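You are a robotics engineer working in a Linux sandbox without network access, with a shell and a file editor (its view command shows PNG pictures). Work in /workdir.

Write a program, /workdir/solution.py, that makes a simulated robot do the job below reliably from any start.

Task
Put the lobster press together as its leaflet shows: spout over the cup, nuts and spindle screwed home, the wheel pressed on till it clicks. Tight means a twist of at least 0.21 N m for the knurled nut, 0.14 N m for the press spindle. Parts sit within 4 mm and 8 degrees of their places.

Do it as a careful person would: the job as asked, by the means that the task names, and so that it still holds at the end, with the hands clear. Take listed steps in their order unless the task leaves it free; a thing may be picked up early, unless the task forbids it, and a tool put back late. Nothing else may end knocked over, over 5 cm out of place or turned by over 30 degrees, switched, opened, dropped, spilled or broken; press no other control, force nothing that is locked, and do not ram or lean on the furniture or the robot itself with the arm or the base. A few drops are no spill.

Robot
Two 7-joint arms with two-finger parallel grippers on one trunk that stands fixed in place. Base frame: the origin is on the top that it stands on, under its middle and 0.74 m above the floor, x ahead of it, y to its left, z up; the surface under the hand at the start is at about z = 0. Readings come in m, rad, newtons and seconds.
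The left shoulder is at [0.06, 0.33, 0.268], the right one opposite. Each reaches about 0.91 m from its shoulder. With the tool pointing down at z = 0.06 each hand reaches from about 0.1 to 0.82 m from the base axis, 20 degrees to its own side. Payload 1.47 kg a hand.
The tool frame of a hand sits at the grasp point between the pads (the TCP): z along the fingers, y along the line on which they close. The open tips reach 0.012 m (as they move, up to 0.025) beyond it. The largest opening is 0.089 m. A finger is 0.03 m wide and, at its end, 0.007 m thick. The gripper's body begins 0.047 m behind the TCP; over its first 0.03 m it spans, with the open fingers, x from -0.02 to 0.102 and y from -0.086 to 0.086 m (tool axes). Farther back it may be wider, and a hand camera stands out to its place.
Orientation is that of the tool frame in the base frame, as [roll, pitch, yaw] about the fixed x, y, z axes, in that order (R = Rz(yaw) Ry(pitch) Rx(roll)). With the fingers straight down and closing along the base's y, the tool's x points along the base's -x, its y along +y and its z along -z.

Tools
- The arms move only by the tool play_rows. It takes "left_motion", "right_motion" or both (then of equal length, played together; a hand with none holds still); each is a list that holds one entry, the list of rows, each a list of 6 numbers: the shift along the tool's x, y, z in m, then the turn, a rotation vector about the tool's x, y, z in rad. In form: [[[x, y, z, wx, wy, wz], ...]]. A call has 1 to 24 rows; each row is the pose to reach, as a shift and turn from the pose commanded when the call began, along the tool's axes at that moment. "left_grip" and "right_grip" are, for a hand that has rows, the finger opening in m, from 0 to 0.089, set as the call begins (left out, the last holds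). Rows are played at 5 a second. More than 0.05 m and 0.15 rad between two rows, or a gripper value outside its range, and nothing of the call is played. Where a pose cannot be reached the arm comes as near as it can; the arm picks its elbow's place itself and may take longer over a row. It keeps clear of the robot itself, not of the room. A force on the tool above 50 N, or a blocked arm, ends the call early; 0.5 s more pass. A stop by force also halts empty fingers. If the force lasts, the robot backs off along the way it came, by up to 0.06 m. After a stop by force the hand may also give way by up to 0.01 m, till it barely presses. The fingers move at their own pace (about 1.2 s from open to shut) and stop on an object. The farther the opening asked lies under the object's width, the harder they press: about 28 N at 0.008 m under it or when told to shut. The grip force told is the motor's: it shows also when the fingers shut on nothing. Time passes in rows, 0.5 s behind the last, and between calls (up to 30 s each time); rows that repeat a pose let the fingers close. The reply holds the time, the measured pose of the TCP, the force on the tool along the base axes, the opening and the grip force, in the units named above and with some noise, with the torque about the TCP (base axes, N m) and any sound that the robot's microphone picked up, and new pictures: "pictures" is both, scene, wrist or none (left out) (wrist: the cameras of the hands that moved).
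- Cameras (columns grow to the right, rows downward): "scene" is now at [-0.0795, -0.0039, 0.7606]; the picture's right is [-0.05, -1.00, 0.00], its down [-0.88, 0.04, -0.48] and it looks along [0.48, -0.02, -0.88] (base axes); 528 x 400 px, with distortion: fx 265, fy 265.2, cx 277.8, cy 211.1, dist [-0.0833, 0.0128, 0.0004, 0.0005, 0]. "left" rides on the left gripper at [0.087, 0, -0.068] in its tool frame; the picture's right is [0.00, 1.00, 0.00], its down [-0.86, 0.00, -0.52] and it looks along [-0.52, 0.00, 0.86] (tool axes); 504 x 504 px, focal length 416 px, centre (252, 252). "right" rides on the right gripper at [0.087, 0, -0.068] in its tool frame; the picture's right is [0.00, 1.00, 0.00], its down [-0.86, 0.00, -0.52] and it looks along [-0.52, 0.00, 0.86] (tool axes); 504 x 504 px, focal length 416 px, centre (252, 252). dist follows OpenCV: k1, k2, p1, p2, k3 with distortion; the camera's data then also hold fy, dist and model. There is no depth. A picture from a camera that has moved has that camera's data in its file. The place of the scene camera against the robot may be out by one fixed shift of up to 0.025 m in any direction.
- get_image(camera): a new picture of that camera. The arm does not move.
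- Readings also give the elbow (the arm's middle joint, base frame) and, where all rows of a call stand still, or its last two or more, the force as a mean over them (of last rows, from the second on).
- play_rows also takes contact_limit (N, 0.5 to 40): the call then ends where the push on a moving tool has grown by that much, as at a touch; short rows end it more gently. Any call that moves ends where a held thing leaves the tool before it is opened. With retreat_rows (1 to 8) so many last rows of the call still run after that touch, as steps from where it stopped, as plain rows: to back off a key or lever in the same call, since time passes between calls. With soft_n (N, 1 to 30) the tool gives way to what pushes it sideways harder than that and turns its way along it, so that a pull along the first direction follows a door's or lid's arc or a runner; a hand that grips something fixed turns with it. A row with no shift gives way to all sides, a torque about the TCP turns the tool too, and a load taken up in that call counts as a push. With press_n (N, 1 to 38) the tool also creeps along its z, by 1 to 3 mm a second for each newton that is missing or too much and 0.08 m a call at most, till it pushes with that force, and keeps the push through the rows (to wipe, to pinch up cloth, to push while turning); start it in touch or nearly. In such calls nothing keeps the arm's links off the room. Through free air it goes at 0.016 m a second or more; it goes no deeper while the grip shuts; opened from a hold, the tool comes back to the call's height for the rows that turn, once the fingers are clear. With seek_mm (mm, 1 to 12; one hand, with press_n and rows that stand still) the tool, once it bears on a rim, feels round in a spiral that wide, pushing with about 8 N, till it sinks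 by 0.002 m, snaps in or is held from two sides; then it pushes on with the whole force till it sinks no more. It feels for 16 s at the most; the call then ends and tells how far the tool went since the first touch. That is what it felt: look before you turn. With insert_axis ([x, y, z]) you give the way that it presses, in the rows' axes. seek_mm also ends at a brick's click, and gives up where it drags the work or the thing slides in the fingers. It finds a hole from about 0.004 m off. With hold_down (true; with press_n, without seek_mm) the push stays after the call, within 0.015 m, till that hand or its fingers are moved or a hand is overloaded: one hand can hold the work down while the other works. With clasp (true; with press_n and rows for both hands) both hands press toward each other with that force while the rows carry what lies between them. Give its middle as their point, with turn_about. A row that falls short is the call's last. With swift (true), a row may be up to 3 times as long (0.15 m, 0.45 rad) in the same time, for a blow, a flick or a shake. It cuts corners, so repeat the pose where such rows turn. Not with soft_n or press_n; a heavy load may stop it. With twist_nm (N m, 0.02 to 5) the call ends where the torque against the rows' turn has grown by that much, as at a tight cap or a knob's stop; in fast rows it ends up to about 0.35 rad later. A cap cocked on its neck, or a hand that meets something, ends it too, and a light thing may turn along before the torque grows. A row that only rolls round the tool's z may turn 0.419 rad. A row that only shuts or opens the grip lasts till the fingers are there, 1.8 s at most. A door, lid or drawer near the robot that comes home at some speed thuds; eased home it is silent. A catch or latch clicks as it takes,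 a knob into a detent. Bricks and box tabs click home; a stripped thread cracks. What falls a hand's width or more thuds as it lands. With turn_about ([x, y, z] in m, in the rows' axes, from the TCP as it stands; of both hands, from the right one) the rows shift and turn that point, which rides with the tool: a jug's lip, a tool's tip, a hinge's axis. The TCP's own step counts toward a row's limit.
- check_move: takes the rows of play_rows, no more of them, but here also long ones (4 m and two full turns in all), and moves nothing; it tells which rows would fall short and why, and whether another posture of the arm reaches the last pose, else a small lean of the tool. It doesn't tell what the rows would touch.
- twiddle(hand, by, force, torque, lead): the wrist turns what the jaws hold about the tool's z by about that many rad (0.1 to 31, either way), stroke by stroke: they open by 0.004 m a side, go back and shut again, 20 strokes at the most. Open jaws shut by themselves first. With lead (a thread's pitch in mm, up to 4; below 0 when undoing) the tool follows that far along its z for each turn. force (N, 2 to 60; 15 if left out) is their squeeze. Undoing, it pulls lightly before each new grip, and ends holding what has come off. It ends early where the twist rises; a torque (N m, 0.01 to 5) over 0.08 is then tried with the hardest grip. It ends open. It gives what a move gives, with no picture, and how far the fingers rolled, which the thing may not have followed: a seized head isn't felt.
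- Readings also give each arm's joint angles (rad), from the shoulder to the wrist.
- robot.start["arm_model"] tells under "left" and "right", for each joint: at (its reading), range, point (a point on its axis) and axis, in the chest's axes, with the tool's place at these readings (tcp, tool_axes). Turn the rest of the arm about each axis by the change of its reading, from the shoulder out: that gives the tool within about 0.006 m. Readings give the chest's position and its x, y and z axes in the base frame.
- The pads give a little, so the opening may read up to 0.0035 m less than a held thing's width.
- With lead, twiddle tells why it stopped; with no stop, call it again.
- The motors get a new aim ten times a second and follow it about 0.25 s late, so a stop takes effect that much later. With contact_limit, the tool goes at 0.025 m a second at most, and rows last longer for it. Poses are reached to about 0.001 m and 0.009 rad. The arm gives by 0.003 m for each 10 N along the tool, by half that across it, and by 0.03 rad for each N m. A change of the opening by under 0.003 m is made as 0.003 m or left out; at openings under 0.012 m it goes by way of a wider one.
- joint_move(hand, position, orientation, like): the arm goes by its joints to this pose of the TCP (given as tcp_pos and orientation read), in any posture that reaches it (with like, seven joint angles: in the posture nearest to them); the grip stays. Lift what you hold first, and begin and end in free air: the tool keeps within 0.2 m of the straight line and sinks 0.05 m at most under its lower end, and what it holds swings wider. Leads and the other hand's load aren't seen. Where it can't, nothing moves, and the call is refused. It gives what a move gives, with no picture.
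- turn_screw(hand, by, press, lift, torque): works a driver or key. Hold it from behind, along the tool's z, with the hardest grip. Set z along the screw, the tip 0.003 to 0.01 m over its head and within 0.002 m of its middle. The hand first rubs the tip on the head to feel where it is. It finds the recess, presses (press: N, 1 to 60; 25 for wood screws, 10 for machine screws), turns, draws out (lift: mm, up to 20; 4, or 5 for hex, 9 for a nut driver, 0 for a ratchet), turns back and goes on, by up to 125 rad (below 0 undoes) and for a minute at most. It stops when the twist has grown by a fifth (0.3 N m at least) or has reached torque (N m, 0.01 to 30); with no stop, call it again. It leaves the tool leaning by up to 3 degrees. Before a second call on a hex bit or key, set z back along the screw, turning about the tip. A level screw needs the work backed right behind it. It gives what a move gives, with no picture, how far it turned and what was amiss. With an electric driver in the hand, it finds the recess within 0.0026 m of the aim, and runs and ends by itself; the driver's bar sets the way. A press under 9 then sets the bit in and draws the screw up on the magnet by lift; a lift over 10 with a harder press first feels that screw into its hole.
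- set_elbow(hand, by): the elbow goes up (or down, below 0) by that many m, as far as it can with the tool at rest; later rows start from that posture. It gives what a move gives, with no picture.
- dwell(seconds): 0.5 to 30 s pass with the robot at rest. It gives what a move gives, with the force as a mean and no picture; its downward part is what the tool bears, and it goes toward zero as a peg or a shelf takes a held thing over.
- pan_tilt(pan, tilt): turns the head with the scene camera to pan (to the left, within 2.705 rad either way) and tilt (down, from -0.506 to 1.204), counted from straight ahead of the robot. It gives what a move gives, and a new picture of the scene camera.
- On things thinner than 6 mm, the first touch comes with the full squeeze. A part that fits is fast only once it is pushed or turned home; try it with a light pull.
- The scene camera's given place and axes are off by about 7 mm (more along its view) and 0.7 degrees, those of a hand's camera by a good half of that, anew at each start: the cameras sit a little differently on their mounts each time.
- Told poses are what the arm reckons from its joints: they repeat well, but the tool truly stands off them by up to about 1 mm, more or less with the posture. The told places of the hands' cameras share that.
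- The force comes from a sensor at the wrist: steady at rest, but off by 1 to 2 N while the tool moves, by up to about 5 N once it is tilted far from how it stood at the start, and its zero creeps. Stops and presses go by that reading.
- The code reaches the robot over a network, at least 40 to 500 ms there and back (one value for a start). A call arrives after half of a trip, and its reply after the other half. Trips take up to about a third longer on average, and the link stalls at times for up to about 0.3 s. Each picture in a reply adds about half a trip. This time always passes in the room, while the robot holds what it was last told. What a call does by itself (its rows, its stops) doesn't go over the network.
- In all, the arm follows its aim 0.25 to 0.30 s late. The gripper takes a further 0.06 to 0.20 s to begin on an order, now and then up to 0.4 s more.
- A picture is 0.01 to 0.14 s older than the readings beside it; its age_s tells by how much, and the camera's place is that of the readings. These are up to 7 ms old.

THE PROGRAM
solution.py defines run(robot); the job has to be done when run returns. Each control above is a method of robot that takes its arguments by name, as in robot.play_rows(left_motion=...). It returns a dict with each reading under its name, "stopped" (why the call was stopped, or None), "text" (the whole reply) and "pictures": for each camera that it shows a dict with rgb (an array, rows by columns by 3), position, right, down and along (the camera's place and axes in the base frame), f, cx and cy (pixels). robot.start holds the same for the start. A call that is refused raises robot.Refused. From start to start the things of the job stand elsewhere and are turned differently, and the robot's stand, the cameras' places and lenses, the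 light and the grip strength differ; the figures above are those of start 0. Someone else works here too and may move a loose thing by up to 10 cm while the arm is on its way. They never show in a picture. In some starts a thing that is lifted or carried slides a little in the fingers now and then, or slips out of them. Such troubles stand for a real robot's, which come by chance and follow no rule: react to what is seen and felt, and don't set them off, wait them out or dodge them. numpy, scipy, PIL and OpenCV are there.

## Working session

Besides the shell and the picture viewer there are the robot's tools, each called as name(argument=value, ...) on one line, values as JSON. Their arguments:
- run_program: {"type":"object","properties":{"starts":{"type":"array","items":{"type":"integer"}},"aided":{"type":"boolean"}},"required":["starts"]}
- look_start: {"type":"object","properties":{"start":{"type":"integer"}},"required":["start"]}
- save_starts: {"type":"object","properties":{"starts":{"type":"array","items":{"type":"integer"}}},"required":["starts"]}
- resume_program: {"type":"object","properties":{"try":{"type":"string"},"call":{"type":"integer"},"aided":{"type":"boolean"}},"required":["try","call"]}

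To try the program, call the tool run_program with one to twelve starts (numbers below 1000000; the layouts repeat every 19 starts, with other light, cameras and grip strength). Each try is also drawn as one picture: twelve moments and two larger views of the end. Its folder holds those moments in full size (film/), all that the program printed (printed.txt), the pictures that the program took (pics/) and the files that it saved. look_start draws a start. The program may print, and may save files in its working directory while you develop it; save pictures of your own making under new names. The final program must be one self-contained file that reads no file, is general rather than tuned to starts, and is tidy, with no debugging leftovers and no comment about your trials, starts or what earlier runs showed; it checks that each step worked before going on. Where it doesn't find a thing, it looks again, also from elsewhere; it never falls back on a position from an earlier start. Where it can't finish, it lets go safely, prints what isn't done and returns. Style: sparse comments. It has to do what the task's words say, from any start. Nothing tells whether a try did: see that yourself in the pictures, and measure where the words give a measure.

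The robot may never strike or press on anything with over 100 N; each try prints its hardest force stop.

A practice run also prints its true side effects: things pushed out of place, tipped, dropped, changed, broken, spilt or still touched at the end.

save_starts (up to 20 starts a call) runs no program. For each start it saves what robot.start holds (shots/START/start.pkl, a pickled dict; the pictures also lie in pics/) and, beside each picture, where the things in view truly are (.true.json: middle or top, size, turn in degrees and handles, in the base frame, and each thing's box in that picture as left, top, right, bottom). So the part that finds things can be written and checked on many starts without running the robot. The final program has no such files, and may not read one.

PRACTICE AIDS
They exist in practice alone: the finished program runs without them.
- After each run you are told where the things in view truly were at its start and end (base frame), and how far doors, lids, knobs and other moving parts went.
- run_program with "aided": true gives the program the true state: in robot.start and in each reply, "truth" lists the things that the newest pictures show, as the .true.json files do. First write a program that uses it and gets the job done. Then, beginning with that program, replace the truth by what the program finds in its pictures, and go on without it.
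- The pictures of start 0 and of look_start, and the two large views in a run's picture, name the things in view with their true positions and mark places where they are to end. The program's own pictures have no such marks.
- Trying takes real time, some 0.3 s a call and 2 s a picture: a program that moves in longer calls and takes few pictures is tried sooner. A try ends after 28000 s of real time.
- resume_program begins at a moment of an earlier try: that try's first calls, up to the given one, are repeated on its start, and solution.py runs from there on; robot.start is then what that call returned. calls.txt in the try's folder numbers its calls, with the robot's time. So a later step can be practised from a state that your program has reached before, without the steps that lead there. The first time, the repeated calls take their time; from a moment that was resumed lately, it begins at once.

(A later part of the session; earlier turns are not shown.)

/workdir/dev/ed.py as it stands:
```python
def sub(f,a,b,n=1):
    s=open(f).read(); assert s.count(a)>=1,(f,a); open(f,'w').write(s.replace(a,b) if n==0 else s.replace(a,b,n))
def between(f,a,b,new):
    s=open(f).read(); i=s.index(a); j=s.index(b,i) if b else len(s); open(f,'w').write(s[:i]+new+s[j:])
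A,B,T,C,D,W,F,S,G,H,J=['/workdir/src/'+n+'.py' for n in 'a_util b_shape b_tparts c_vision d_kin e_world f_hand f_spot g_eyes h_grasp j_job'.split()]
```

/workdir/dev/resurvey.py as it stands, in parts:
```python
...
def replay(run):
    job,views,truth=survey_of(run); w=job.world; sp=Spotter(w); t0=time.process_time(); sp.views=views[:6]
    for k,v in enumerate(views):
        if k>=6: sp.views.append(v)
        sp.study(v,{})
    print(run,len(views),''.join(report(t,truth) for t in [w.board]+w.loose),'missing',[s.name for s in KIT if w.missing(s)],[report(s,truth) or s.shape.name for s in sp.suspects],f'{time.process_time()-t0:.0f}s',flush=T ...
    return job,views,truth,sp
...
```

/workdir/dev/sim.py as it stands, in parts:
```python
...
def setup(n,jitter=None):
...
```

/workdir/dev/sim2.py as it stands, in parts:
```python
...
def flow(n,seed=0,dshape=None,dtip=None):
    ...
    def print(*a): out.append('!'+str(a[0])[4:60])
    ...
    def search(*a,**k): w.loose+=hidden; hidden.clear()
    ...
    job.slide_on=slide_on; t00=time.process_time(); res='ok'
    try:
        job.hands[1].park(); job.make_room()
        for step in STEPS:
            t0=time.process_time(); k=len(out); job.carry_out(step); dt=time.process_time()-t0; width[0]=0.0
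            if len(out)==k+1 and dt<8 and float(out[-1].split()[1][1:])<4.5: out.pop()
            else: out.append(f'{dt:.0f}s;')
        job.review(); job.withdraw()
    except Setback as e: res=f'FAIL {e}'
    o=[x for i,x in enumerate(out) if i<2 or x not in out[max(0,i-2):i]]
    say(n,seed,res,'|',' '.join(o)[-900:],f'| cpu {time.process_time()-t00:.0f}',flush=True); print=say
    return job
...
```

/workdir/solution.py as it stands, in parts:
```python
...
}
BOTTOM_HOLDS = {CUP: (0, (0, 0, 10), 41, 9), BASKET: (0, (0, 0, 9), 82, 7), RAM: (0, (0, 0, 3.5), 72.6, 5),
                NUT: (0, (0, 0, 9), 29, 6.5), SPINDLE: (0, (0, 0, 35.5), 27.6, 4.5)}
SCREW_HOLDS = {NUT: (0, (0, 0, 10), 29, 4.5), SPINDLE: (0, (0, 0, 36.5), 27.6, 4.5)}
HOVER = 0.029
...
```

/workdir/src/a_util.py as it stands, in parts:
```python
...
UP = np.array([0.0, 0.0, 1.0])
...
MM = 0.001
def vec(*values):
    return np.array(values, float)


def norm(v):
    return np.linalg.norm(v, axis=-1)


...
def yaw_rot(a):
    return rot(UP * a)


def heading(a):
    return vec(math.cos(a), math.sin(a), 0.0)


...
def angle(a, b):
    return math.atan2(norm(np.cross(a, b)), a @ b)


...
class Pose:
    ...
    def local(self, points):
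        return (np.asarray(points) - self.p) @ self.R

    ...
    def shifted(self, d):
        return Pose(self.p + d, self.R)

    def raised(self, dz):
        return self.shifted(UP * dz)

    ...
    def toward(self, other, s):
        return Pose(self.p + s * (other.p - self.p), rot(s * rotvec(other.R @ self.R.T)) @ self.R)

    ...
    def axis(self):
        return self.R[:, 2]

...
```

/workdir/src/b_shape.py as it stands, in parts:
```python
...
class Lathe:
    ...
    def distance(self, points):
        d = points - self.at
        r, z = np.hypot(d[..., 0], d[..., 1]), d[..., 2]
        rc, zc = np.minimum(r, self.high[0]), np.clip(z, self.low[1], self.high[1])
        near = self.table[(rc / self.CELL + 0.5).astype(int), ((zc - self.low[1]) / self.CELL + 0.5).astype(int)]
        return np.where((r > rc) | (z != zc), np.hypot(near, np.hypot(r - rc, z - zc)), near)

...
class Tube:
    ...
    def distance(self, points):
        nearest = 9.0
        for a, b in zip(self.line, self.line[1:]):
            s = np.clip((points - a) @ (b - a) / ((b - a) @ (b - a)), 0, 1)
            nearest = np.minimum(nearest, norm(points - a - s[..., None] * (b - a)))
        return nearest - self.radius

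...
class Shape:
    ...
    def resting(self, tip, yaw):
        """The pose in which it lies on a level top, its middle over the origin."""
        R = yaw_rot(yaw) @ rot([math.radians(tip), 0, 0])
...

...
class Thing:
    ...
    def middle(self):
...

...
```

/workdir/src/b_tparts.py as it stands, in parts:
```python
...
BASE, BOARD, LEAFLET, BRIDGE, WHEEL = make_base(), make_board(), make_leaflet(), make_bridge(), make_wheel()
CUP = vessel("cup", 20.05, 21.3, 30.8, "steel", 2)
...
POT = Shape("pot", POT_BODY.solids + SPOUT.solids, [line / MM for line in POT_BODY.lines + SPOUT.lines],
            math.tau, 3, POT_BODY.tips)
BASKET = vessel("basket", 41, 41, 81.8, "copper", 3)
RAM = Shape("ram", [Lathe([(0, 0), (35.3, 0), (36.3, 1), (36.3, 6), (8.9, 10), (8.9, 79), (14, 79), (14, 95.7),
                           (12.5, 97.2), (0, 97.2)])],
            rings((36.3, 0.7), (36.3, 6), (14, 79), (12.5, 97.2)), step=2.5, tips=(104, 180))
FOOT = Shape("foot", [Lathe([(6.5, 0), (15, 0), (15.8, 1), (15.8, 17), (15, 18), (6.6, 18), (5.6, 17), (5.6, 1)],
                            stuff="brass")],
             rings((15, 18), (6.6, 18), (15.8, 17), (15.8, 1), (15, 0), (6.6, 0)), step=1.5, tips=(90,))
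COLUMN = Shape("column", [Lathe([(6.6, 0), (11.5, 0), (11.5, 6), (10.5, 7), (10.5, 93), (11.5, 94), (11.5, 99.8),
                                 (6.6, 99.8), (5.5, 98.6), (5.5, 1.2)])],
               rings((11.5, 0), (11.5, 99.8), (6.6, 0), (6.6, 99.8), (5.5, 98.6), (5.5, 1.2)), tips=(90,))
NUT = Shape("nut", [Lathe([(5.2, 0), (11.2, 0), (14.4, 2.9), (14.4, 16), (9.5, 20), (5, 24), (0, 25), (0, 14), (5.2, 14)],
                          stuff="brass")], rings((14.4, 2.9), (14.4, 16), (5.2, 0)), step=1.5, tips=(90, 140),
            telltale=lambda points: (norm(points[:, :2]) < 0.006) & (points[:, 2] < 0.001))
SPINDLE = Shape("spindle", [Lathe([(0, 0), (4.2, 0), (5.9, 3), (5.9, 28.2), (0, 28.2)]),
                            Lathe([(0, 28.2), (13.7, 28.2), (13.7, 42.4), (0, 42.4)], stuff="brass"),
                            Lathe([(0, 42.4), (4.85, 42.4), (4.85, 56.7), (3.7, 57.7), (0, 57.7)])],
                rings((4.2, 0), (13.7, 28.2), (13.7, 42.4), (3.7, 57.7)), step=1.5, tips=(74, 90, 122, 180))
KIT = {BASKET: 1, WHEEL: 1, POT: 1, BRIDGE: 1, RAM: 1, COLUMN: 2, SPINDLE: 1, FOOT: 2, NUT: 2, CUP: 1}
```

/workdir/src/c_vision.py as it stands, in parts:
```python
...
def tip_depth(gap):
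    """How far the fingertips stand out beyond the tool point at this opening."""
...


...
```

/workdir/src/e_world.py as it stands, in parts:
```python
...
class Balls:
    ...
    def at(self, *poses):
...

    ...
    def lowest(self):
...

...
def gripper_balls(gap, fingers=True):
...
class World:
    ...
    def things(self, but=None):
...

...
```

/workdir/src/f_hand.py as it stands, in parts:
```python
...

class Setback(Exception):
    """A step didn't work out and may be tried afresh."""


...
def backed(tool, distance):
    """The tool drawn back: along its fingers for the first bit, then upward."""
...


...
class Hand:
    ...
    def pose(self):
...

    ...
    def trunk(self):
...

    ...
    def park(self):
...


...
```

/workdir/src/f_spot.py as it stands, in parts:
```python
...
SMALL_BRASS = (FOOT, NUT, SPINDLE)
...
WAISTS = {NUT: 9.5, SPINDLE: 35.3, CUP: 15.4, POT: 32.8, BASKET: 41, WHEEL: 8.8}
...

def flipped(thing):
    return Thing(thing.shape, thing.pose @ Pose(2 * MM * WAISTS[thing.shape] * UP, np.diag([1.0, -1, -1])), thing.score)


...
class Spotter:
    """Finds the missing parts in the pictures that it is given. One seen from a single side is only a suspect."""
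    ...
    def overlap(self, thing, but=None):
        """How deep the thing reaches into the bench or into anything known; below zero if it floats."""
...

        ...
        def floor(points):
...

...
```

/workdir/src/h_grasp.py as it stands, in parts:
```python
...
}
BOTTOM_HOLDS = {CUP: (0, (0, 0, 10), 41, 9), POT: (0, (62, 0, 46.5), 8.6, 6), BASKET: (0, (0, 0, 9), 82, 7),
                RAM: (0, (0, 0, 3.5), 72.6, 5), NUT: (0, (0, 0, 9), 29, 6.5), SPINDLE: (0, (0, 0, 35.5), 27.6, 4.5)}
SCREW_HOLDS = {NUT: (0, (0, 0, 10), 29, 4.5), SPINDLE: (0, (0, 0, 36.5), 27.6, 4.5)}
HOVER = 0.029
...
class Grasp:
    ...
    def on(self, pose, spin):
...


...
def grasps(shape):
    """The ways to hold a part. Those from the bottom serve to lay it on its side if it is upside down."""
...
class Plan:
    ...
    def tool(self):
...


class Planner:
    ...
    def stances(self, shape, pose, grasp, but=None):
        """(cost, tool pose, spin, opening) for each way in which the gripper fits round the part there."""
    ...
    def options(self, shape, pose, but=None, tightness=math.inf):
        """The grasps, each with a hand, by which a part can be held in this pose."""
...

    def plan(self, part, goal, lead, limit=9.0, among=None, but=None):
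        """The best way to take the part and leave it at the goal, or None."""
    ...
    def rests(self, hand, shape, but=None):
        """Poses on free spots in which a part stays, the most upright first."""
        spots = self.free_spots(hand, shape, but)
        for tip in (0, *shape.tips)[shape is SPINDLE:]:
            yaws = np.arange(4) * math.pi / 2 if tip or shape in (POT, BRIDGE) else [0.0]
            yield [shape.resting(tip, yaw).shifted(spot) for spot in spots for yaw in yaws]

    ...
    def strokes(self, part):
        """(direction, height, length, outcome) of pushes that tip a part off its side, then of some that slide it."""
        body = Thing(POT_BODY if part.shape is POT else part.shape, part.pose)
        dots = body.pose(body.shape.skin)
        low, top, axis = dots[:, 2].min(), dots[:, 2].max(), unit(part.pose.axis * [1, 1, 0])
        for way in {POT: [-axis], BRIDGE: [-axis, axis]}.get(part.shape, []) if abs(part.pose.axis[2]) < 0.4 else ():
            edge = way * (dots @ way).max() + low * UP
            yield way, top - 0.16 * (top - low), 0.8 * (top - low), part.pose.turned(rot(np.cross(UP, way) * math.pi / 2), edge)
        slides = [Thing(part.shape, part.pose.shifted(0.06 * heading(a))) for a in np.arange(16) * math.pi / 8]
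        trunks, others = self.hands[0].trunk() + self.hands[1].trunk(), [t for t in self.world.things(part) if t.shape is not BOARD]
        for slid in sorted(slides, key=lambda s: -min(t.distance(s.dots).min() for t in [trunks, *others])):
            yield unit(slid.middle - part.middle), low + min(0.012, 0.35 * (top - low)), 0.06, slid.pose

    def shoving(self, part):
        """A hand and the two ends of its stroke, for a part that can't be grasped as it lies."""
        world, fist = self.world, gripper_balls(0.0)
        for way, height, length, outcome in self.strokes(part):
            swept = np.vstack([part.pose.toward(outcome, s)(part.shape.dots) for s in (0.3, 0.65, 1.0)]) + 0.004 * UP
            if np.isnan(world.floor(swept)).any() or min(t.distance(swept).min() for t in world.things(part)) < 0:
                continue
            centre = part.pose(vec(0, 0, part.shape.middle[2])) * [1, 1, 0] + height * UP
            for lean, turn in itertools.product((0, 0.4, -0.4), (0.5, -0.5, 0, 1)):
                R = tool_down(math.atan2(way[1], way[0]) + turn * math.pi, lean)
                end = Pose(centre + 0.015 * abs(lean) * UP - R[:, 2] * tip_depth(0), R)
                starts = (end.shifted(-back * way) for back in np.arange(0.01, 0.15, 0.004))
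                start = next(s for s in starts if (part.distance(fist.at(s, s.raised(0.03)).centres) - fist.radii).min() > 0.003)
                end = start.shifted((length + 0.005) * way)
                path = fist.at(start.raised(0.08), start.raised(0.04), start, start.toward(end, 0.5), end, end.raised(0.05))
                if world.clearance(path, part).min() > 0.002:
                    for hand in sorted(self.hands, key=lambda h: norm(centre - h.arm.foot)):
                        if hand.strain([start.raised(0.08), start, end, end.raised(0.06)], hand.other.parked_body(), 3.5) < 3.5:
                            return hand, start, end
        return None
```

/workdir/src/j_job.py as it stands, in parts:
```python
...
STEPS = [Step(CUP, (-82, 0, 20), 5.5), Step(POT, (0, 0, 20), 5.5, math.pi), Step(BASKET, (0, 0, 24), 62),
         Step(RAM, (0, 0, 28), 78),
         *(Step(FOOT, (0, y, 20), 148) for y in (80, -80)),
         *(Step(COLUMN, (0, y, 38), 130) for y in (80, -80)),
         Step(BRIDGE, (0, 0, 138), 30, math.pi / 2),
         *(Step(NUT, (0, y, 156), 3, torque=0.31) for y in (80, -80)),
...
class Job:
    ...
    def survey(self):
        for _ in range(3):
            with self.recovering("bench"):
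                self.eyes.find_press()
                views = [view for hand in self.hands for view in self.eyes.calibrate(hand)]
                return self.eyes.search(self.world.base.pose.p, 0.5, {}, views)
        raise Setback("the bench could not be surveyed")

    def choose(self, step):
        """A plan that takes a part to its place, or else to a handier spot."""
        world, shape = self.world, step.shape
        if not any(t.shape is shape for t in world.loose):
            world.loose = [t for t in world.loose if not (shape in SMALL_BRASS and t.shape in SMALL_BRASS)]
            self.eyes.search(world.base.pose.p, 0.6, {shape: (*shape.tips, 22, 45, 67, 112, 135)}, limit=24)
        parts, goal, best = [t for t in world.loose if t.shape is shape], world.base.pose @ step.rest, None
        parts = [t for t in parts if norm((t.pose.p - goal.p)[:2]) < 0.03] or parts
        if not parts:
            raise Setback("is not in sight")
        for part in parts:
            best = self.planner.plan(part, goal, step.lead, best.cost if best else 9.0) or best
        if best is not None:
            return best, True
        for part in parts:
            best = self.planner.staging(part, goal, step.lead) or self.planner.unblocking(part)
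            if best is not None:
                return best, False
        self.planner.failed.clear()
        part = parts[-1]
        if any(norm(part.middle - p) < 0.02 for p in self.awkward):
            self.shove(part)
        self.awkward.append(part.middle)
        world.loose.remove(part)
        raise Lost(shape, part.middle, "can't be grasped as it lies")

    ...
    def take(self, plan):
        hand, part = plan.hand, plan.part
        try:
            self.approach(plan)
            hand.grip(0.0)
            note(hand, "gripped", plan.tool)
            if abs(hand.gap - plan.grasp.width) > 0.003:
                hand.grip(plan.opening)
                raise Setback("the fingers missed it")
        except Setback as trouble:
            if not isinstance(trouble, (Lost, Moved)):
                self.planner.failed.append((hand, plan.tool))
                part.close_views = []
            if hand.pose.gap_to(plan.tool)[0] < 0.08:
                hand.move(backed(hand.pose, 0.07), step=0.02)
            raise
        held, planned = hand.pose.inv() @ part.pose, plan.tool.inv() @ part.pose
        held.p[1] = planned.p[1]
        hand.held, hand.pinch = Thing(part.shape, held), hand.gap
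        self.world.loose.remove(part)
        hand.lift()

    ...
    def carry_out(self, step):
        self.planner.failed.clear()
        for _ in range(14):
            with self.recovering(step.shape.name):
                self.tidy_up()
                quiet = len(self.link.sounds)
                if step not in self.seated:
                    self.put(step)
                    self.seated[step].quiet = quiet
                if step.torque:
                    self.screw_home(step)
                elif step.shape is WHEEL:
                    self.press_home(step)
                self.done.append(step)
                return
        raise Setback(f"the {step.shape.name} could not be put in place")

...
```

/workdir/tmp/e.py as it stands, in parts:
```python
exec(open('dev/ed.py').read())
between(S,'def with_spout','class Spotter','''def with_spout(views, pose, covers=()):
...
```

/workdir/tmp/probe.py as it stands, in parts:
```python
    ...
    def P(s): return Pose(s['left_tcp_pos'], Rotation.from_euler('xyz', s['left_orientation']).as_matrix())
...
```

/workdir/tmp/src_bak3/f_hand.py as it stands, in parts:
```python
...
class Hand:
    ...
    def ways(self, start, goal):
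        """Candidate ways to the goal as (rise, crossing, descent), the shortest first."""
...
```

```bash
cd /workdir && grep -n "def resting" -A22 src/b_shape.py && cat dev/sim.py | head -70; cat tmp/s1.txt
```

```text
166:    def resting(self, tip, yaw):
167-        """The pose in which it lies on a level top, its middle over the origin."""
168-        R = yaw_rot(yaw) @ rot([math.radians(tip), 0, 0])
169-        return Pose(-R @ self.middle * [1, 1, 0] - UP * (self.skin @ R[2]).min(), R)
170-
171-    def rests(self, tips, fineness):
172-        """Resting poses, turned in steps that move no point by more than `fineness`."""
173-        poses = []
174-        for tip in tips:
175-            period = self.period if tip % 180 == 0 or self.period == math.pi else math.tau
176-            count = max(1, math.ceil(period * self.size / fineness))
177-            poses += [self.resting(tip, period * i / count) for i in range(count)]
178-        return poses
179-
180-    def hides(self, points, eye):
181-        """Which points this shape covers, seen from the eye (all in its own frame)."""
182-        way = unit(eye - points)
183-        near = np.einsum("ij,ij->i", self.middle - points, way)
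184-        half = np.sqrt(np.maximum(self.size ** 2 - norm(self.middle - points) ** 2 + near ** 2, 0))
185-        first, last = np.maximum(near - half, 0), np.minimum(near + half, norm(eye - points))
186-        hidden = np.zeros(len(points), bool)
187-        open_ = np.flatnonzero(last > first)
188-        t = first[open_] + 0.8 * MM
# kinematic dry run of planning and routing from the true layout
exec(open('/workdir/dev/data.py').read())
def first_snap(n):
    for d in sorted(glob.glob('/workdir/runs/0[2-9]*_start*'),reverse=True):
        f=sorted(glob.glob(d+'/s[0-9]*.pkl'))
        if int(d.split('start')[1])%19==n%19 and f and len(pk(f[0])['loose'])==13: return pk(f[0])
def setup(n,jitter=None):
    r=Fake(n); job=Job(r); w=job.world; st=job.link.state; H={h.name:h for h in job.hands}; stats=dict(jm=0,rows=0,rrt=0,len=0.0)
    job.link.call=lambda *a,**k: 1/0
    job.eyes.find_press(); w.doubt=0.0
    def setq(h,q):
        st[h.name+'_joint angles']=q; p=h.arm.tool(q); st[h.name+'_tcp_pos']=p.p; st[h.name+'_orientation']=Rotation.from_matrix(p.R).as_euler('xyz')
    def call(control,**k):
        job.link.sounds.append('')
        if control=='joint_move':
            h=H[k['hand']]; stats['jm']+=1; stats['len']+=norm((h.q-k['like'])*Router.LEVERS); setq(h,np.array(k['like']))
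        elif control=='play_rows':
            stats['rows']+=1
            for n,h in H.items():
                if n+'_motion' in k:
                    p=h.pose; path=h.arm.follow(h.q,[p@Pose(r[:3],rot(r[3:])) for r in k[n+'_motion'][0]]); setq(h,path[-1])
                    if n+'_grip' in k: st[n+'_finger_gap']=k[n+'_grip']
        return {}
    job.link.call=call
    d=first_snap(n)
    if d:
        S={s.name:s for s in [*KIT,BASE,BOARD,LEAFLET]}; T=lambda t:t and Thing(S[t[0]],Pose(*t[1]))
        w.base,w.board,w.leaflet,w.loose=T(d['base']),T(d['board']),T(d['leaflet']),[T(t) for t in d['loose']]
    for t in () if d else truth_of(n):
        if t['name']=='lobster press leaflet': pass
        elif t['name']=='parts board': w.board=from_truth(t)
        else:
            th=from_truth(t)
            if t['tilt']>50: th.pose=th.shape.resting(74,0.3).shifted(vec(*t['centre'][:2],0))
            w.loose.append(th)
    for h in job.hands: h.site=w.base.pose; setq(h,h.q)
    return job,stats
_ex=Router.explore
def dry(n,jitter=0):
    job,stats=setup(n); w=job.world; out=[]; rng=np.random.default_rng(jitter)
    def ex(self,*a):
        t0=time.process_time(); r=_ex(self,*a); out.append(f'<rrt {time.process_time()-t0:.1f}s {r and len(r)}>'); return r
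    Router.explore=ex
    if jitter:
        sp=Spotter(w)
        for t in rng.permutation(w.loose)[:6]:
            for _ in range(20):
                c=Thing(t.shape,t.pose.turned(yaw_rot(rng.uniform(-1,1))).shifted(rng.uniform(0.06,0.1)*heading(rng.uniform(0,7))))
                f=w.floor(c.dots)
                if np.ptp(f)==0 and sp.overlap(c,t)<0.009 and min(h.trunk().distance(c.dots).min() for h in job.hands)>0.02:
                    c.pose=sp.laid_flat(c)
                    if sp.overlap(Thing(c.shape,c.pose.raised(0.012)),t)<-0.003: t.pose=c.pose; break
    def carry(plan,lead):
        h,part=plan.hand,plan.part; h.other.park()
        h.travel(backed(plan.tool,0.11),[backed(plan.tool,0.03),plan.tool],grip=plan.opening)
        s=h.move(backed(plan.tool,0.04)) or h.move(plan.tool)
        if s: out.append('SHORT')
        h.grip(plan.grasp.width); h.held,h.pinch=Thing(part.shape,h.pose.inv()@part.pose),h.gap; w.loose.remove(part); h.lift()
        end=plan.grasp.on(plan.goal,plan.end_spin); h.travel(end.raised(lead+HOVER),[end])
        if h.move(end): out.append('SHORT')
        job.let_go(h,plan.release)
    def shift(plan): out.append(f'[early {plan.part.shape.name} {plan.hand.name[0]}{plan.cost:.1f}]'); carry(plan,0.0); w.loose.append(Thing(plan.part.shape,plan.goal))
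    job.shift=shift; t00=time.process_time()
    try:
        job.hands[1].park(); job.make_room()
        for step in STEPS:
            t0=time.process_time()
            for k in range(4 if any(t.shape is step.shape for t in w.loose) else 0):
                plan,direct=job.choose(step); lean=angle(plan.grasp.tool.axis,-UP)
                out.append(f"{plan.part.shape.name[:4]} {plan.hand.name[0]}{plan.cost:.1f}"+(f" l{lean:.1f}" if lean>0.01 else '')+('' if direct else ' STAGE'))
13 11 FAIL the nut could not be put in place | bask l2.3 !basket: is no longer where it was. bask l2.4 6s; nut l0.2 !nut: is no longer where it was. nut l1.4 l0.4 !nut: DROP140 [-272. -351.]. nut l3.2 l0.6 11s; !nut: can't be grasped as it lies. NOSHOVE | cpu 115
15 12 FAIL the column could not be put in place | foot l3.2 l0.8 !foot: is no longer where it was. foot l3.4 l0.8 7s; colu r0.2 !column: DROP0 [  26. -208.]. !column: is no longer where it was. !column: DROP90 [  31. -207.]. colu r0.3 5s; !column: can't be grasped as it lies. NOSHOVE | cpu 79
```

```bash
cd /workdir && pkill -f dev/sim2.py; python - <<'E'
exec(open('dev/ed.py').read())
sub(H,"""                start = next(s for s in starts if (part.distance(fist.at(s, s.raised(0.03)).centres) - fist.radii).min() > 0.003)
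                end = start""","""                clear = (s for s in starts if (part.distance(fist.at(s, s.raised(0.03)).centres) - fist.radii).min() > 0.003)
                start = next(clear, None)
                if start is None:
                    continue
                end = start""")
E
cat > tmp/t50.py <<'E'
import sys; sys.argv=['x']
src=open('/workdir/dev/sim2.py').read()
exec(src)
import pickle
for a in ['15.12']:
    a=a.split('.'); job=flow(int(a[0]),*map(int,a[1:2]),*a[2:])
w=job.world
job.eyes.search()
for t in w.loose: print(t.shape.name,(w.base.pose.local(t.middle)*1000).round(),round(t.tilt,2),round(math.atan2(t.pose.axis[1],t.pose.axis[0]),2))
print('board',w.base.pose.local(w.board.pose.p),w.board.pose.yaw,'base',w.base.pose.p,w.base.pose.yaw)
for t in w.loose:
    if t.shape is COLUMN:
        o=list(job.planner.options(COLUMN,t.pose,t)); print(len(o),[(round(g.cost,1),h.name) for g,h in o])
        print([ (round(g.cost,1),len(job.planner.stances(COLUMN,t.pose,g,t))) for g in grasps(COLUMN)])
E
timeout 500 python tmp/t50.py
```

```text
15 12 FAIL the column could not be put in place | foot l3.2 l0.8 !foot: is no longer where it was. foot l3.4 l0.8 7s; colu r0.2 !column: DROP0 [  26. -208.]. !column: is no longer where it was. !column: DROP90 [  31. -207.]. colu r0.3 5s; !column: can't be grasped as it lies. NOSHOVE | cpu 80
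nut [  98. -125.   13.] 0.0 1.79
spindle [-265. -121.   29.] 0.0 1.82
wheel [  89. -348.   22.] 0.01 -0.18
bridge [-133. -306.   17.] 0.16 3.12
nut [ -16. -293.   21.] 0.0 -1.4
column [  31. -207.   20.] 1.57 1.74
board [-2.07602117e-02 -2.62082213e-01 -2.04694960e-04] -0.004285775960729406 base [ 0.38504068  0.10354925 -0.        ] 0.0012142395858102037
0 []
[(0.0, 0), (1.0, 0), (1.2, 0), (1.2, 0), (1.2, 0), (1.2, 0), (1.5, 0), (1.5, 0), (1.7, 0), (1.7, 0), (1.8, 0), (1.8, 0), (2.0, 0), (2.0, 0), (2.0, 0), (2.0, 0), (2.2, 0), (2.2, 0), (2.2, 0), (2.2, 0), (2.3, 0), (2.3, 0), (2.5, 0), (2.5, 0), (2.5, 0), (2.5, 0), (2.6, 0), (2.6, 0), (2.7, 0), (2.7, 0), (2.7, 0), (2.7, 0), (2.8, 0), (2.8, 0), (2.9, 0), (2.9, 0), (3.0, 0), (3.0, 0), (3.0, 0), (3.0, 0), (3.2, 0), (3.2, 0), (3.2, 0), (3.2, 0), (3.3, 0), (3.3, 0), (3.4, 0), (3.4, 0), (3.5, 0), (3.5, 0), (3.6, 0), (3.6, 0), (3.7, 0), (3.7, 0), (3.9, 0), (3.9, 0), (4.1, 0), (4.1, 0), (4.2, 0), (4.2, 0), (4.2, 0), (4.2, 0), (4.4, 0), (4.4, 0), (5.1, 0), (5.1, 0)]
```

```bash
cd /workdir && cat >> tmp/t50.py <<'E'
import dill
E
sed -i '$d' tmp/t50.py
cat > tmp/t51.py <<'E'
import sys; sys.argv=['x']
exec(open('/workdir/dev/sim2.py').read())
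job,stats=setup(15); w=job.world; P=job.planner
w.placed=[Thing(s.shape,w.base.pose@s.place) for s in STEPS[:7]]
w.loose=[t for t in w.loose if t.shape in (NUT,SPINDLE,WHEEL,BRIDGE)]
part=Thing(COLUMN,COLUMN.resting(90,1.74+math.pi/2).shifted(w.base.pose(vec(0.031,-0.207,0.008))));w.loose.append(part)
print(part.pose.axis, part.middle)
for h in job.hands: h.park()
world,fist=w,gripper_balls(0.0)
for way,height,length,outcome in P.strokes(part):
    swept = np.vstack([part.pose.toward(outcome, s)(part.shape.dots) for s in (0.3, 0.65, 1.0)]) + 0.004 * UP
    d=[(t.shape.name,round(t.distance(swept).min()*1000,1)) for t in world.things(part)]
    print(way.round(2),round(height,3),np.isnan(world.floor(swept)).any(),min(d,key=lambda x:x[1]))
print(P.shoving(part))
E
timeout 500 python tmp/t51.py
```

```text
[-1.68397448e-01  9.85719179e-01  2.22044605e-16] [ 0.416292   -0.10341296  0.0195    ]
[-0.92  0.38  0.  ] 0.016 False ('board', np.float64(-3.0))
[-1.  0.  0.] 0.016 False ('board', np.float64(-3.0))
[ 0.92 -0.38  0.  ] 0.016 False ('board', np.float64(-3.3))
[1. 0. 0.] 0.016 False ('board', np.float64(-2.3))
[-0.71  0.71  0.  ] 0.016 False ('board', np.float64(-3.0))
[0.71 0.71 0.  ] 0.016 False ('board', np.float64(-2.0))
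[-0.38 -0.92  0.  ] 0.016 False ('board', np.float64(-3.0))
[ 0. -1.  0.] 0.016 False ('board', np.float64(-2.0))
[ 0.71 -0.71  0.  ] 0.016 False ('board', np.float64(-3.0))
[-0.92 -0.38  0.  ] 0.016 False ('board', np.float64(-2.8))
[0.92 0.38 0.  ] 0.016 False ('board', np.float64(-4.0))
[ 0.38 -0.92  0.  ] 0.016 False ('wheel', np.float64(-3.2))
[-0.71 -0.71  0.  ] 0.016 False ('nut', np.float64(-4.2))
[0.38 0.92 0.  ] 0.016 False ('base', np.float64(-4.3))
[-0.38  0.92  0.  ] 0.016 False ('base', np.float64(-4.3))
[0. 1. 0.] 0.016 False ('base', np.float64(-6.8))
None
```

```bash
cd /workdir && cp -r src tmp/src_bak7 && python - <<'E'
exec(open('dev/ed.py').read())
sub(S,"Pose(2 * MM * WAISTS[thing.shape] * UP, np.diag([1.0, -1, -1])), thing.score)","Pose(2 * waist * UP, np.diag([1.0, -1, -1])), thing.score)")
sub(S,"def flipped(thing):\n","def flipped(thing):\n    waist = WAISTS[thing.shape] * MM if thing.shape in WAISTS else thing.shape.middle[2]\n")
between(H,"        slides = [Thing(part.shape","    def shoving",'''        ways = [heading(math.atan2(axis[1], axis[0]) + a) for a in np.arange(16) * math.pi / 8]
        others = [self.hands[0].trunk() + self.hands[1].trunk(), *(t for t in self.world.things(part) if t.shape is not BOARD)]
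        ways.sort(key=lambda way: -min(t.distance(part.dots + 0.06 * way).min() for t in others))
        for length, way in itertools.product((0.06, 0.035), ways):
            yield way, low + min(0.012, 0.35 * (top - low)), length, part.pose.shifted(length * way)

''')
sub(H,"""            centre = part.pose(vec(0, 0, part.shape.middle[2]))""","""            if not any(self.options(part.shape, outcome, part)):
                continue
            centre = part.pose(vec(0, 0, part.shape.middle[2]))""")
sub(H,"""            yield [shape.resting(tip, yaw).shifted(spot) for spot in spots for yaw in yaws]""","""            spout_up = Pose(R=yaw_rot(math.pi / 2 if shape is POT else 0.0))
            yield [(shape.resting(tip, yaw) @ spout_up).shifted(spot) for spot in spots for yaw in yaws]""")
between(J,"        if not any(t.shape is shape for t in world.loose):","        for part in parts:\n            best = self.planner.plan(",'''        for doubted in (SMALL_BRASS if shape in SMALL_BRASS else (), KIT):
            if not any(t.shape is shape for t in world.loose):
                world.loose = [t for t in world.loose if t.shape not in doubted]
                self.eyes.search(world.base.pose.p, 0.6, {shape: (*shape.tips, 22, 45, 67, 112, 135)}, limit=24)
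        parts, goal, best = [t for t in world.loose if t.shape is shape], world.base.pose @ step.rest, None
        parts = [t for t in parts if norm((t.pose.p - goal.p)[:2]) < 0.03] or parts
        if not parts:
            raise Hopeless(f"the {shape.name} is not in sight")
        for part in parts:
            if shape in (FOOT, COLUMN) and part.tilt > 0.7:
                part.pose = max((part.pose, flipped(part).pose), key=lambda p: len(list(self.planner.options(shape, p, part))))
''')
sub(F,'''class Setback(Exception):''','''class Hopeless(Exception):
    """The job can't be finished."""


class Setback(Exception):''')
sub(J,'raise Setback("the bench could not be surveyed")','raise Hopeless("the bench could not be surveyed")')
sub(J,'raise Setback(f"the {step.shape.name} could not be put in place")','raise Hopeless(f"the {step.shape.name} could not be put in place")')
sub(J,'''    except Setback as trouble:
        print(f"Giving up''','''    except Hopeless as trouble:
        print(f"Giving up''')
E
sed -n '/def choose/,/def shove/p' src/j_job.py; sed -i 's/except Setback as e: res=/except Hopeless as e: res=/' dev/sim2.py
(timeout 560 python dev/sim2.py 15.12 13.11 4.11 > tmp/s1.txt 2>&1 &) ; timeout 560 python dev/sim2.py 4.12.pot.180 16.12.pot.180 0.13.pot.89 > tmp/s2.txt 2>&1; cat tmp/s1.txt tmp/s2.txt
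```

```text
    def choose(self, step):
        """A plan that takes a part to its place, or else to a handier spot."""
        world, shape = self.world, step.shape
        for doubted in (SMALL_BRASS if shape in SMALL_BRASS else (), KIT):
            if not any(t.shape is shape for t in world.loose):
                world.loose = [t for t in world.loose if t.shape not in doubted]
                self.eyes.search(world.base.pose.p, 0.6, {shape: (*shape.tips, 22, 45, 67, 112, 135)}, limit=24)
        parts, goal, best = [t for t in world.loose if t.shape is shape], world.base.pose @ step.rest, None
        parts = [t for t in parts if norm((t.pose.p - goal.p)[:2]) < 0.03] or parts
        if not parts:
            raise Hopeless(f"the {shape.name} is not in sight")
        for part in parts:
            if shape in (FOOT, COLUMN) and part.tilt > 0.7:
                part.pose = max((part.pose, flipped(part).pose), key=lambda p: len(list(self.planner.options(shape, p, part))))
        for part in parts:
            best = self.planner.plan(part, goal, step.lead, best.cost if best else 9.0) or best
        if best is not None:
            return best, True
        for part in parts:
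            best = self.planner.staging(part, goal, step.lead) or self.planner.unblocking(part)
            if best is not None:
                return best, False
        self.planner.failed.clear()
        part = parts[-1]
        if any(norm(part.middle - p) < 0.02 for p in self.awkward):
            self.shove(part)
        self.awkward.append(part.middle)
        world.loose.remove(part)
        raise Lost(shape, part.middle, "can't be grasped as it lies")

    def shove(self, part):
15 12 ok | foot l3.2 l0.8 !foot: is no longer where it was. foot l3.4 l0.8 7s; colu r0.2 !column: DROP0 [  26. -208.]. !column: is no longer where it was. !column: DROP90 [  31. -207.]. colu r0.3 6s; colu r5.1 l0.8 4s; | cpu 28
4 12 FAIL the pot could not be put in place | pot l0.5 !pot: is no longer where it was. pot l0.7 !pot: DROP180 [ 66. 250.]. !pot: can't be grasped as it lies. NOSHOVE | cpu 44
16 12 FAIL the pot could not be put in place | pot l0.2 !pot: DROP180 [ 39. 201.]. !pot: can't be grasped as it lies. NOSHOVE | cpu 47
0 13 ok | pot l0.3 !pot: DROP89 [ -6. 194.]. pot l3.3 l0.9 !pot: the pot had to be set down elsewhere first. pot l1.9 l0.8 9s; foot r3.7 l0.6 !foot: is no longer where it was. foot r3.6 l0.6 4s; colu r0.3 !column: is no longer where it was. 3s; | cpu 27
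```

```bash
cd /workdir && cat > tmp/t52.py <<'E'
import sys; sys.argv=['x']
exec(open('/workdir/dev/sim2.py').read())
job,stats=setup(4); w=job.world; P=job.planner
w.loose=[t for t in w.loose if t.shape not in (POT,CUP)]
for h in job.hands: h.park()
for yaw in (0,1.5,3,4.5):
    part=Thing(POT,POT.resting(180,yaw).shifted(w.base.pose(vec(0.066,0.25,0))))
    G=[g for g in grasps(POT) if abs(g.width-0.0086)<1e-4]
    print(yaw,[(round(g.cost,1),round(angle(g.tool.axis,UP),2),len(P.stances(POT,part.pose,g,part))) for g in G if P.stances(POT,part.pose,g,part)])
itself=Thing(POT,part.pose)
for g in G:
    t=g.on(part.pose,0); op=0.0086+2*0.0032+0.004; b=gripper_balls(op); sink=tip_depth(g.width)-tip_depth(op); s=b.at(backed(t,-sink))
    print(round(g.cost,1),t.axis.round(2),part.pose.local(t.p).round(3),((itself.distance(s.centres)-b.radii).min()*1000).round(1),(s.lowest()*1000).round(1))
E
timeout 500 python tmp/t52.py; cat tmp/s1.txt
```

```text
0 []
1.5 []
3 []
4.5 []
1.8 [ 0.15  0.7  -0.7 ] [ 0.069 -0.     0.027] -2.4 [5.3]
1.8 [-0.15 -0.7  -0.7 ] [0.055 0.    0.027] -12.7 [11.4]
2.0 [ 0.18  0.82 -0.54] [ 0.073 -0.     0.029] 0.6 [-21.2]
2.0 [-0.18 -0.82 -0.54] [ 0.051 -0.     0.029] -13.3 [11.3]
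2.3 [ 0.15  0.7  -0.7 ] [ 0.075 -0.     0.033] 1.6 [-1.2]
2.3 [-0.15 -0.7  -0.7 ] [0.049 0.    0.033] -13.0 [4.9]
2.5 [ 0.18  0.82 -0.54] [0.078 0.    0.036] 2.7 [-28.8]
2.5 [-0.18 -0.82 -0.54] [ 0.046 -0.     0.036] -18.8 [3.8]
2.7 [ 0.21  0.98 -0.02] [ 0.081 -0.     0.037] 5.2 [-87.7]
2.7 [-0.21 -0.98 -0.02] [0.043 0.    0.037] -23.4 [-32.4]
3.2 [ 0.15  0.7  -0.7 ] [ 0.082 -0.     0.04 ] 5.2 [-7.6]
3.2 [-0.15 -0.7  -0.7 ] [0.042 0.    0.04 ] -14.1 [-1.5]
3.2 [ 0.21  0.98 -0.02] [ 0.081 -0.     0.046] 5.2 [-96.7]
3.2 [-0.21 -0.98 -0.02] [0.043 0.    0.046] -23.2 [-41.4]
3.4 [ 0.18  0.82 -0.54] [ 0.083 -0.     0.044] 5.2 [-36.4]
3.4 [-0.18 -0.82 -0.54] [0.041 0.    0.044] -25.0 [-3.8]
4.1 [ 0.21  0.98 -0.02] [ 0.081 -0.     0.055] 5.2 [-105.7]
4.1 [-0.21 -0.98 -0.02] [0.043 0.    0.055] -23.0 [-50.4]
15 12 ok | foot l3.2 l0.8 !foot: is no longer where it was. foot l3.4 l0.8 7s; colu r0.2 !column: DROP0 [  26. -208.]. !column: is no longer where it was. !column: DROP90 [  31. -207.]. colu r0.3 6s; colu r5.1 l0.8 4s; | cpu 28
```

```bash
cd /workdir && python - <<'E'
exec(open('dev/ed.py').read())
sub(H,"""            spout_up = Pose(R=yaw_rot(math.pi / 2 if shape is POT else 0.0))
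            yield [(shape.resting(tip, yaw) @ spout_up).shifted(spot) for spot in spots for yaw in yaws]""","""            yield [shape.resting(tip, yaw).shifted(spot) for spot in spots for yaw in yaws]""")
between(H,"BOTTOM_HOLDS = {","SCREW_HOLDS",'''BOTTOM_HOLDS = {CUP: (0, (0, 0, 10), 41, 9), BASKET: (0, (0, 0, 9), 82, 7), RAM: (0, (0, 0, 3.5), 72.6, 5),
                NUT: (0, (0, 0, 9), 29, 6.5), SPINDLE: (0, (0, 0, 35.5), 27.6, 4.5)}
''')
E
sleep 120; cat tmp/s1.txt; cat dev/resurvey.py; ls runs | tail -40 | tr '\n' ' '
```

```text
15 12 ok | foot l3.2 l0.8 !foot: is no longer where it was. foot l3.4 l0.8 7s; colu r0.2 !column: DROP0 [  26. -208.]. !column: is no longer where it was. !column: DROP90 [  31. -207.]. colu r0.3 6s; colu r5.1 l0.8 4s; | cpu 28
# replays the survey of runs: resurvey.py run...
exec(open('/workdir/dev/data.py').read())
def report(f,truth):
    m=f.middle if f.shape is not POT else f.pose((0,0,.033))
    near=min(truth,key=lambda t:norm(tcentre(t)-m)+((TN[t['name']] is BOARD)!=(f.shape is BOARD))); d=tcentre(near)-m
    ok=TN[near['name']] is f.shape and norm(d)<0.0045 and abs(math.degrees(f.tilt)-near['tilt'])<5
    return '' if ok and f.score>0.62 else f"{f.shape.name} {f.score:.2f}"+('; ' if ok else f" BAD tilt {math.degrees(f.tilt):.0f}/{near['tilt']} {(d*1000).round(1)} {near['name']}; ")
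def survey_of(run):
    d='/workdir/runs/'+run; first=int(sorted(glob.glob(d+'/s[0-9]*.pkl'))[0][-7:-4]); n=int(run.split('start')[1])
    job,more=offline(d+f'/s{first:03d}.pkl',n%19); views=[]; truth={}; H={h.name:h for h in job.hands}
    for f in sorted(glob.glob(d+'/v*.pkl')):
        c=pk(f); h=H[c['hand']]
        if c['call']>first: break
        job.link.state.update(c['state']); v=View(c,h.pose@h.mount); v.mount_on(h.pose,h.mount,h.gap); v.n=int(f[-7:-4]); v.robot=h.other.body()+h.trunk(); views.append(v)
        for t in c.get('truth') or []:
            if t['name'] in TN: truth[(t['name'],tuple(t['centre']))]=t
    job.world.loose=[]; job.world.board=None
    return job,views,list(truth.values())
def replay(run):
    job,views,truth=survey_of(run); w=job.world; sp=Spotter(w); t0=time.process_time(); sp.views=views[:6]
    for k,v in enumerate(views):
        if k>=6: sp.views.append(v)
        sp.study(v,{})
    print(run,len(views),''.join(report(t,truth) for t in [w.board]+w.loose),'missing',[s.name for s in KIT if w.missing(s)],[report(s,truth) or s.shape.name for s in sp.suspects],f'{time.process_time()-t0:.0f}s',flush=True)
    return job,views,truth,sp
for run in sys.argv[1:]: replay(run)
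024_start9 025_start18 026_start7 027_start11 027_start18 027_start38 027_start39 027_start42 027_start43 027_start45 027_start51 027_start53 027_start54 027_start56 027_start7 028_start57 028_start59 028_start60 028_start62 028_start63 028_start65 028_start66 028_start67 028_start69 028_start71 028_start73 028_start74 029_start0 029_start1 029_start10 029_start11 029_start14 029_start17 029_start2 029_start3 029_start4 029_start5 029_start6 029_start7 030_start11 
```

```bash
cd /workdir && ps aux | grep sim2 | head -3; timeout 560 python dev/resurvey.py 028_start57 028_start59 028_start60 028_start62 028_start63 028_start65 028_start66 028_start67 028_start69 2>&1; cat tmp/s1.txt
```

```text
agent    10005  0.0  0.0   7696  3188 ?        S    17:38   0:00 timeout 560 python dev/sim2.py 15.12 13.11 4.11
agent    10181  0.0  0.0   4320  2664 ?        S    17:42   0:00 grep sim2
028_start57 9  missing [] [] 26s
028_start59 9  missing [] [] 30s
028_start60 8  missing [] [] 22s
028_start62 8 wheel 0.63 BAD tilt 14/13 [ 1.  -3.9 -2.2] hand wheel; cup 0.61;  missing ['column'] [] 17s
028_start63 9 wheel 0.56; nut 0.69 BAD tilt 9/0 [-0.4  0.3  0.3] knurled nut;  missing [] [] 29s
028_start65 9  missing [] [] 28s
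028_start66 11 column 0.62;  missing [] [] 25s
028_start67 18 column 0.55; bridge 0.61;  missing [] [] 34s
028_start69 9  missing [] [] 20s
15 12 ok | foot l3.2 l0.8 !foot: is no longer where it was. foot l3.4 l0.8 7s; colu r0.2 !column: DROP0 [  26. -208.]. !column: is no longer where it was. !column: DROP90 [  31. -207.]. colu r0.3 6s; colu r5.1 l0.8 4s; | cpu 28
13 11 FAIL the nut could not be put in place | bask l2.3 !basket: is no longer where it was. bask l2.4 6s; brid l1.0 <rrt fail> 3s; nut l0.2 !nut: is no longer where it was. nut l1.4 l0.4 !nut: DROP140 [-272. -351.]. nut l3.2 l0.6 11s; !nut: can't be grasped as it lies. NOSHOVE | cpu 349
4 11 ok | bask l0.4 !basket: is no longer where it was. bask l0.5 0s; foot r3.3 l0.6 !foot: DROP90 [-185. -139.]. foot l3.7 l0.6 !foot: DROP0 [-198. -206.]. foot l3.5 l0.6 19s; foot r5.3 l0.8 6s; brid l1.3 !bridge: is no longer where it was. brid l1.9 1s; | cpu 44
```

```bash
cd /workdir && cat > tmp/t53.py <<'E'
import sys; sys.argv=['x']
exec(open('/workdir/dev/resurvey.py').read())
_id=Spotter.identify
def idf(self,view,hunch,free):
    r=_id(self,view,hunch,free)
    if hunch.shape is COLUMN: print(view.n,'col hunch',hunch.middle.round(3),round(hunch.score,2),'->',r.middle.round(3),round(r.score,2),np.round(r.scores,2),round(r.tilt,2),round(self.overlap(r),4),[v.n for v in r.backers])
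    return r
Spotter.identify=idf
job,views,truth,sp=replay('028_start62')
print([t['centre'] for t in truth if 'column' in t['name'] and 'foot' not in t['name']])
E
timeout 500 python tmp/t53.py; head -12 runs/028_start62/log.txt | cut -c1-900
```

```text
1 col hunch [ 0.46  -0.393  0.058] 0.73 -> [ 0.46  -0.393  0.058] 0.76 [0.73 0.78] 0.0 -0.0001 [1, 2]
028_start62 8 wheel 0.63 BAD tilt 14/13 [ 1.  -3.9 -2.2] hand wheel; cup 0.61;  missing ['column'] [] 17s
[[0.461, -0.393, 0.058], [0.458, -0.453, 0.058]]
  calibrate left [0.9134, 0.9202] [0.3856, -0.1962, 0.0001]
  calibrate left [0.9134, 0.9202] [0.3856, -0.1962, 0.0001]
  calibrate left [0.9134, 0.9202] [0.3856, -0.1962, 0.0001]
  calibrate left [0.9134, 0.9202] [0.3856, -0.1962, 0.0001]
  calibrate left [0.9134, 0.9202] [0.3856, -0.1962, 0.0001]
  calibrate right [0.9131, 0.9292] [0.3858, -0.1957, -0.0007]
  calibrate right [0.8939, 0.896, 0.8768] [0.3855, -0.1954, -0.0009]
  swing 25 None [-0.0667, -0.0034, 0.064, 0.0051, -0.0024, -0.0009, 0.0011]
  search views 6 8 cpu 34.458 t 82.4 [('pot', [430.3, -9.7, 32.7], 0.0, 0.641), ('ram', [230.8, -110.9, 48.9], 0.002, 0.674), ('column', [460.4, -393.1, 57.9], 0.0, 0.758), ('spindle', [223.7, -201.4, 28.3], 0.0, 0.819), ('foot', [453.9, -342.9, 13.3], 0.308, 0.772), ('nut', [213.3, -321.8, 11.5], 0.0, 0.752), ('column', [457.3, -452.6, 57.0], 0.0, 0.62), ('cup', [175.0, -19.5, 14.8], 0.0, 0.609), ('wheel', [489.0, -573.1, 22.2], 0.236, 0.676), ('bridge', [167.0, -516.6, 10.1], 0.001, 0.634), ('nut', [299.6, -501.3, 20.9], 0.0, 0.684), ('foot', [261.0, -654.8, 8.3], 0.0, 0.76), ('basket', [346.8, 153.3, 40.0], 0.002, 0.722)] missing []
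== cup left cost 0.592 lean 0.0 True # 28
   confirm [-0.1, 1.2, -0.0] 0.72 [0.7198] 0.0 1.0 9
   confirm [-0.088, -0.0359, -0.1072] 0.716 [0.7156, 0.7103] 0.001 1.0 10
```

```bash
cd /workdir && head -12 dev/data.py; diff tmp/src_bak6/f_spot.py src/f_spot.py | head -120
```

```text
exec(open('/workdir/dev/all.py').read()); exec(open('/workdir/dev/pnp.py').read()); exec(open('/workdir/dev/offline.py').read()); exec(open('/workdir/dev/aid.py').read())
def dataset(run,snapf=None):
    """job (restored), views, truth dicts"""
    d=f'/workdir/runs/{run}'; n=int(run.split('start')[1])
    job,more=offline(snapf or sorted(glob.glob(d+'/s*.pkl'))[0],n%19); views=[]; truth={}
    H={h.name:h for h in job.hands}
    for f in sorted(glob.glob(d+'/v*.pkl')):
        c=pk(f); h=H[c['hand']]; job.link.state.update(c['state']); job.link.state['pictures']={h.name:c}
        v=View(c,h.pose@h.mount); v.mount_on(h.pose,h.mount,h.gap); v.hand=h.name; v.n=int(f[-7:-4]); v.state=c['state']; v.held=c.get('held'); v.truth=c.get('truth')
        v.robot=h.other.body()+Balls(h.arm.balls(h.q[None])[:,TRUNK_BALLS],h.arm.radii[TRUNK_BALLS]); views.append(v)
        for t in c.get('truth') or []:
            if t['name'] in TN: truth[(t['name'],tuple(t['centre']))]=t
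31c31,36
<     return thing.score > (0.52 if thing.shape in (COLUMN, WHEEL, SPINDLE) else 0.58)
---
>     return thing.score > (0.52 if thing.shape in (COLUMN, WHEEL, SPINDLE, POT) else 0.58)
> 
> 
> def askew(thing):
>     """Whether it stands at an angle at which only something else can keep it."""
>     return min(abs(math.radians(tip) - thing.tilt) for tip in (0, *thing.shape.tips)) > 0.25
43a49,67
> def flipped(thing):
>     waist = WAISTS[thing.shape] * MM if thing.shape in WAISTS else thing.shape.middle[2]
>     return Thing(thing.shape, thing.pose @ Pose(2 * waist * UP, np.diag([1.0, -1, -1])), thing.score)
> 
> 
> def mouth_votes(views, thing, covers):
>     """For the basket, whose inside is the deeper red: above zero if its mouth shows at the expected end, else below."""
>     votes, disc = 0.0, np.vstack([hoop(r, 0)[::6] for r in (12, 20, 28, 33)]) * MM
>     ends = ((1, flipped(thing).pose), (-1, thing.pose)) if thing.shape is BASKET else ()
>     for view, (sign, end) in itertools.product(views, ends):
>         points = end(disc)
>         seen = view.shows(points) & (angle(-end.axis, view.pose.p - end.p) < 1.15)
>         for cover in covers:
>             seen[seen] = ~cover.hides(points[seen], view.pose.p)
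>         if seen.mean() > 0.4:
>             votes += sign * (np.median(sample(view.red, view.project(points[seen])[None])) - 0.65)
>     return votes
> 
> 
50c74
<     def unexplained(self, view):
---
>     def unexplained(self, view, without_arms):
53a78,79
>         for centre, radius in zip(view.robot.centres[0], view.robot.radii) if without_arms else ():
>             lens.blank(centre + hoop(radius, 0) @ swing(UP, unit(centre - view.pose.p)).T, 2)
128c154
<                 loose = PROPPED if shape in (WHEEL, BRIDGE) else LYING_STILL
---
>                 loose = PROPPED if shape in (WHEEL, BRIDGE) or askew(hunch) else LYING_STILL
130c156,157
<                 if found.score > 0.45 and found.seen > 0.4:
---
>                 edge_on = shape in (POT, CUP, RAM) and abs(unit(view.pose.p - found.middle) @ found.pose.axis) < 0.12
>                 if found.score > 0.45 and found.seen > 0.4 and not edge_on:
141c168
<             rivals = [with_spout(views, fit(views, POT_BODY, hunch.pose, LYING_STILL, 7, covers).pose)]
---
>             rivals = [with_spout(views, fit(views, POT_BODY, hunch.pose, PROPPED if askew(hunch) else LYING_STILL, 7, covers).pose)]
146,149c173,177
<         best = max((self.refine(views, t, 6) for t in found[-3:]), key=merit)
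<         if best.shape in WAISTS and (best.tilt > 0.7 or best.score < 0.64):
<             twin = Thing(best.shape, best.pose @ Pose(2 * MM * WAISTS[best.shape] * UP, np.diag([1.0, -1, -1])))
<             best = max(best, self.refine(views, with_spout(views, twin.pose) if twin.shape is POT else twin, 6), key=merit)
---
>         best = max((self.refine(views, t, 6) for t in found[-3:] + rivals[:askew(hunch)]), key=merit)
>         votes = mouth_votes(views, best, covers)
>         if votes < 0 or not votes and best.shape in WAISTS and (best.tilt > 0.7 or best.score < 0.64):
>             twin = self.refine(views, with_spout(views, flipped(best).pose) if best.shape is POT else flipped(best), 6)
>             best = twin if votes else max(best, twin, key=merit)
156,157c184,185
<     def study(self, view, upset=()):
<         """Looks for everything that is missing; the `upset` shapes also lying down or upside down."""
---
>     def study(self, view, upset):
>         """Looks for everything that is missing; `upset` tells for some shapes how far they may be tipped."""
160,162c188,192
<             free, tried = self.unexplained(view), []
<             tips = (0, *shape.tips) if shape in SMALL_BRASS or shape in upset else (0,)
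<             for hunch in self.hunches(view, shape, tips, centre, 0.3, free, 4):
---
>             free, tried = self.unexplained(view, shape in upset and shape not in SMALL_BRASS), []
>             tips = (0, *shape.tips) if shape in SMALL_BRASS else (0, *upset.get(shape, ()))
>             earlier = [s for s in self.suspects if s.shape is shape and view in self.witnesses(s)]
>             self.suspects = [s for s in self.suspects if s not in earlier]
>             for hunch in itertools.chain(earlier, self.hunches(view, shape, tips, centre, 0.3, free, 8 if shape in upset else 4)):
```

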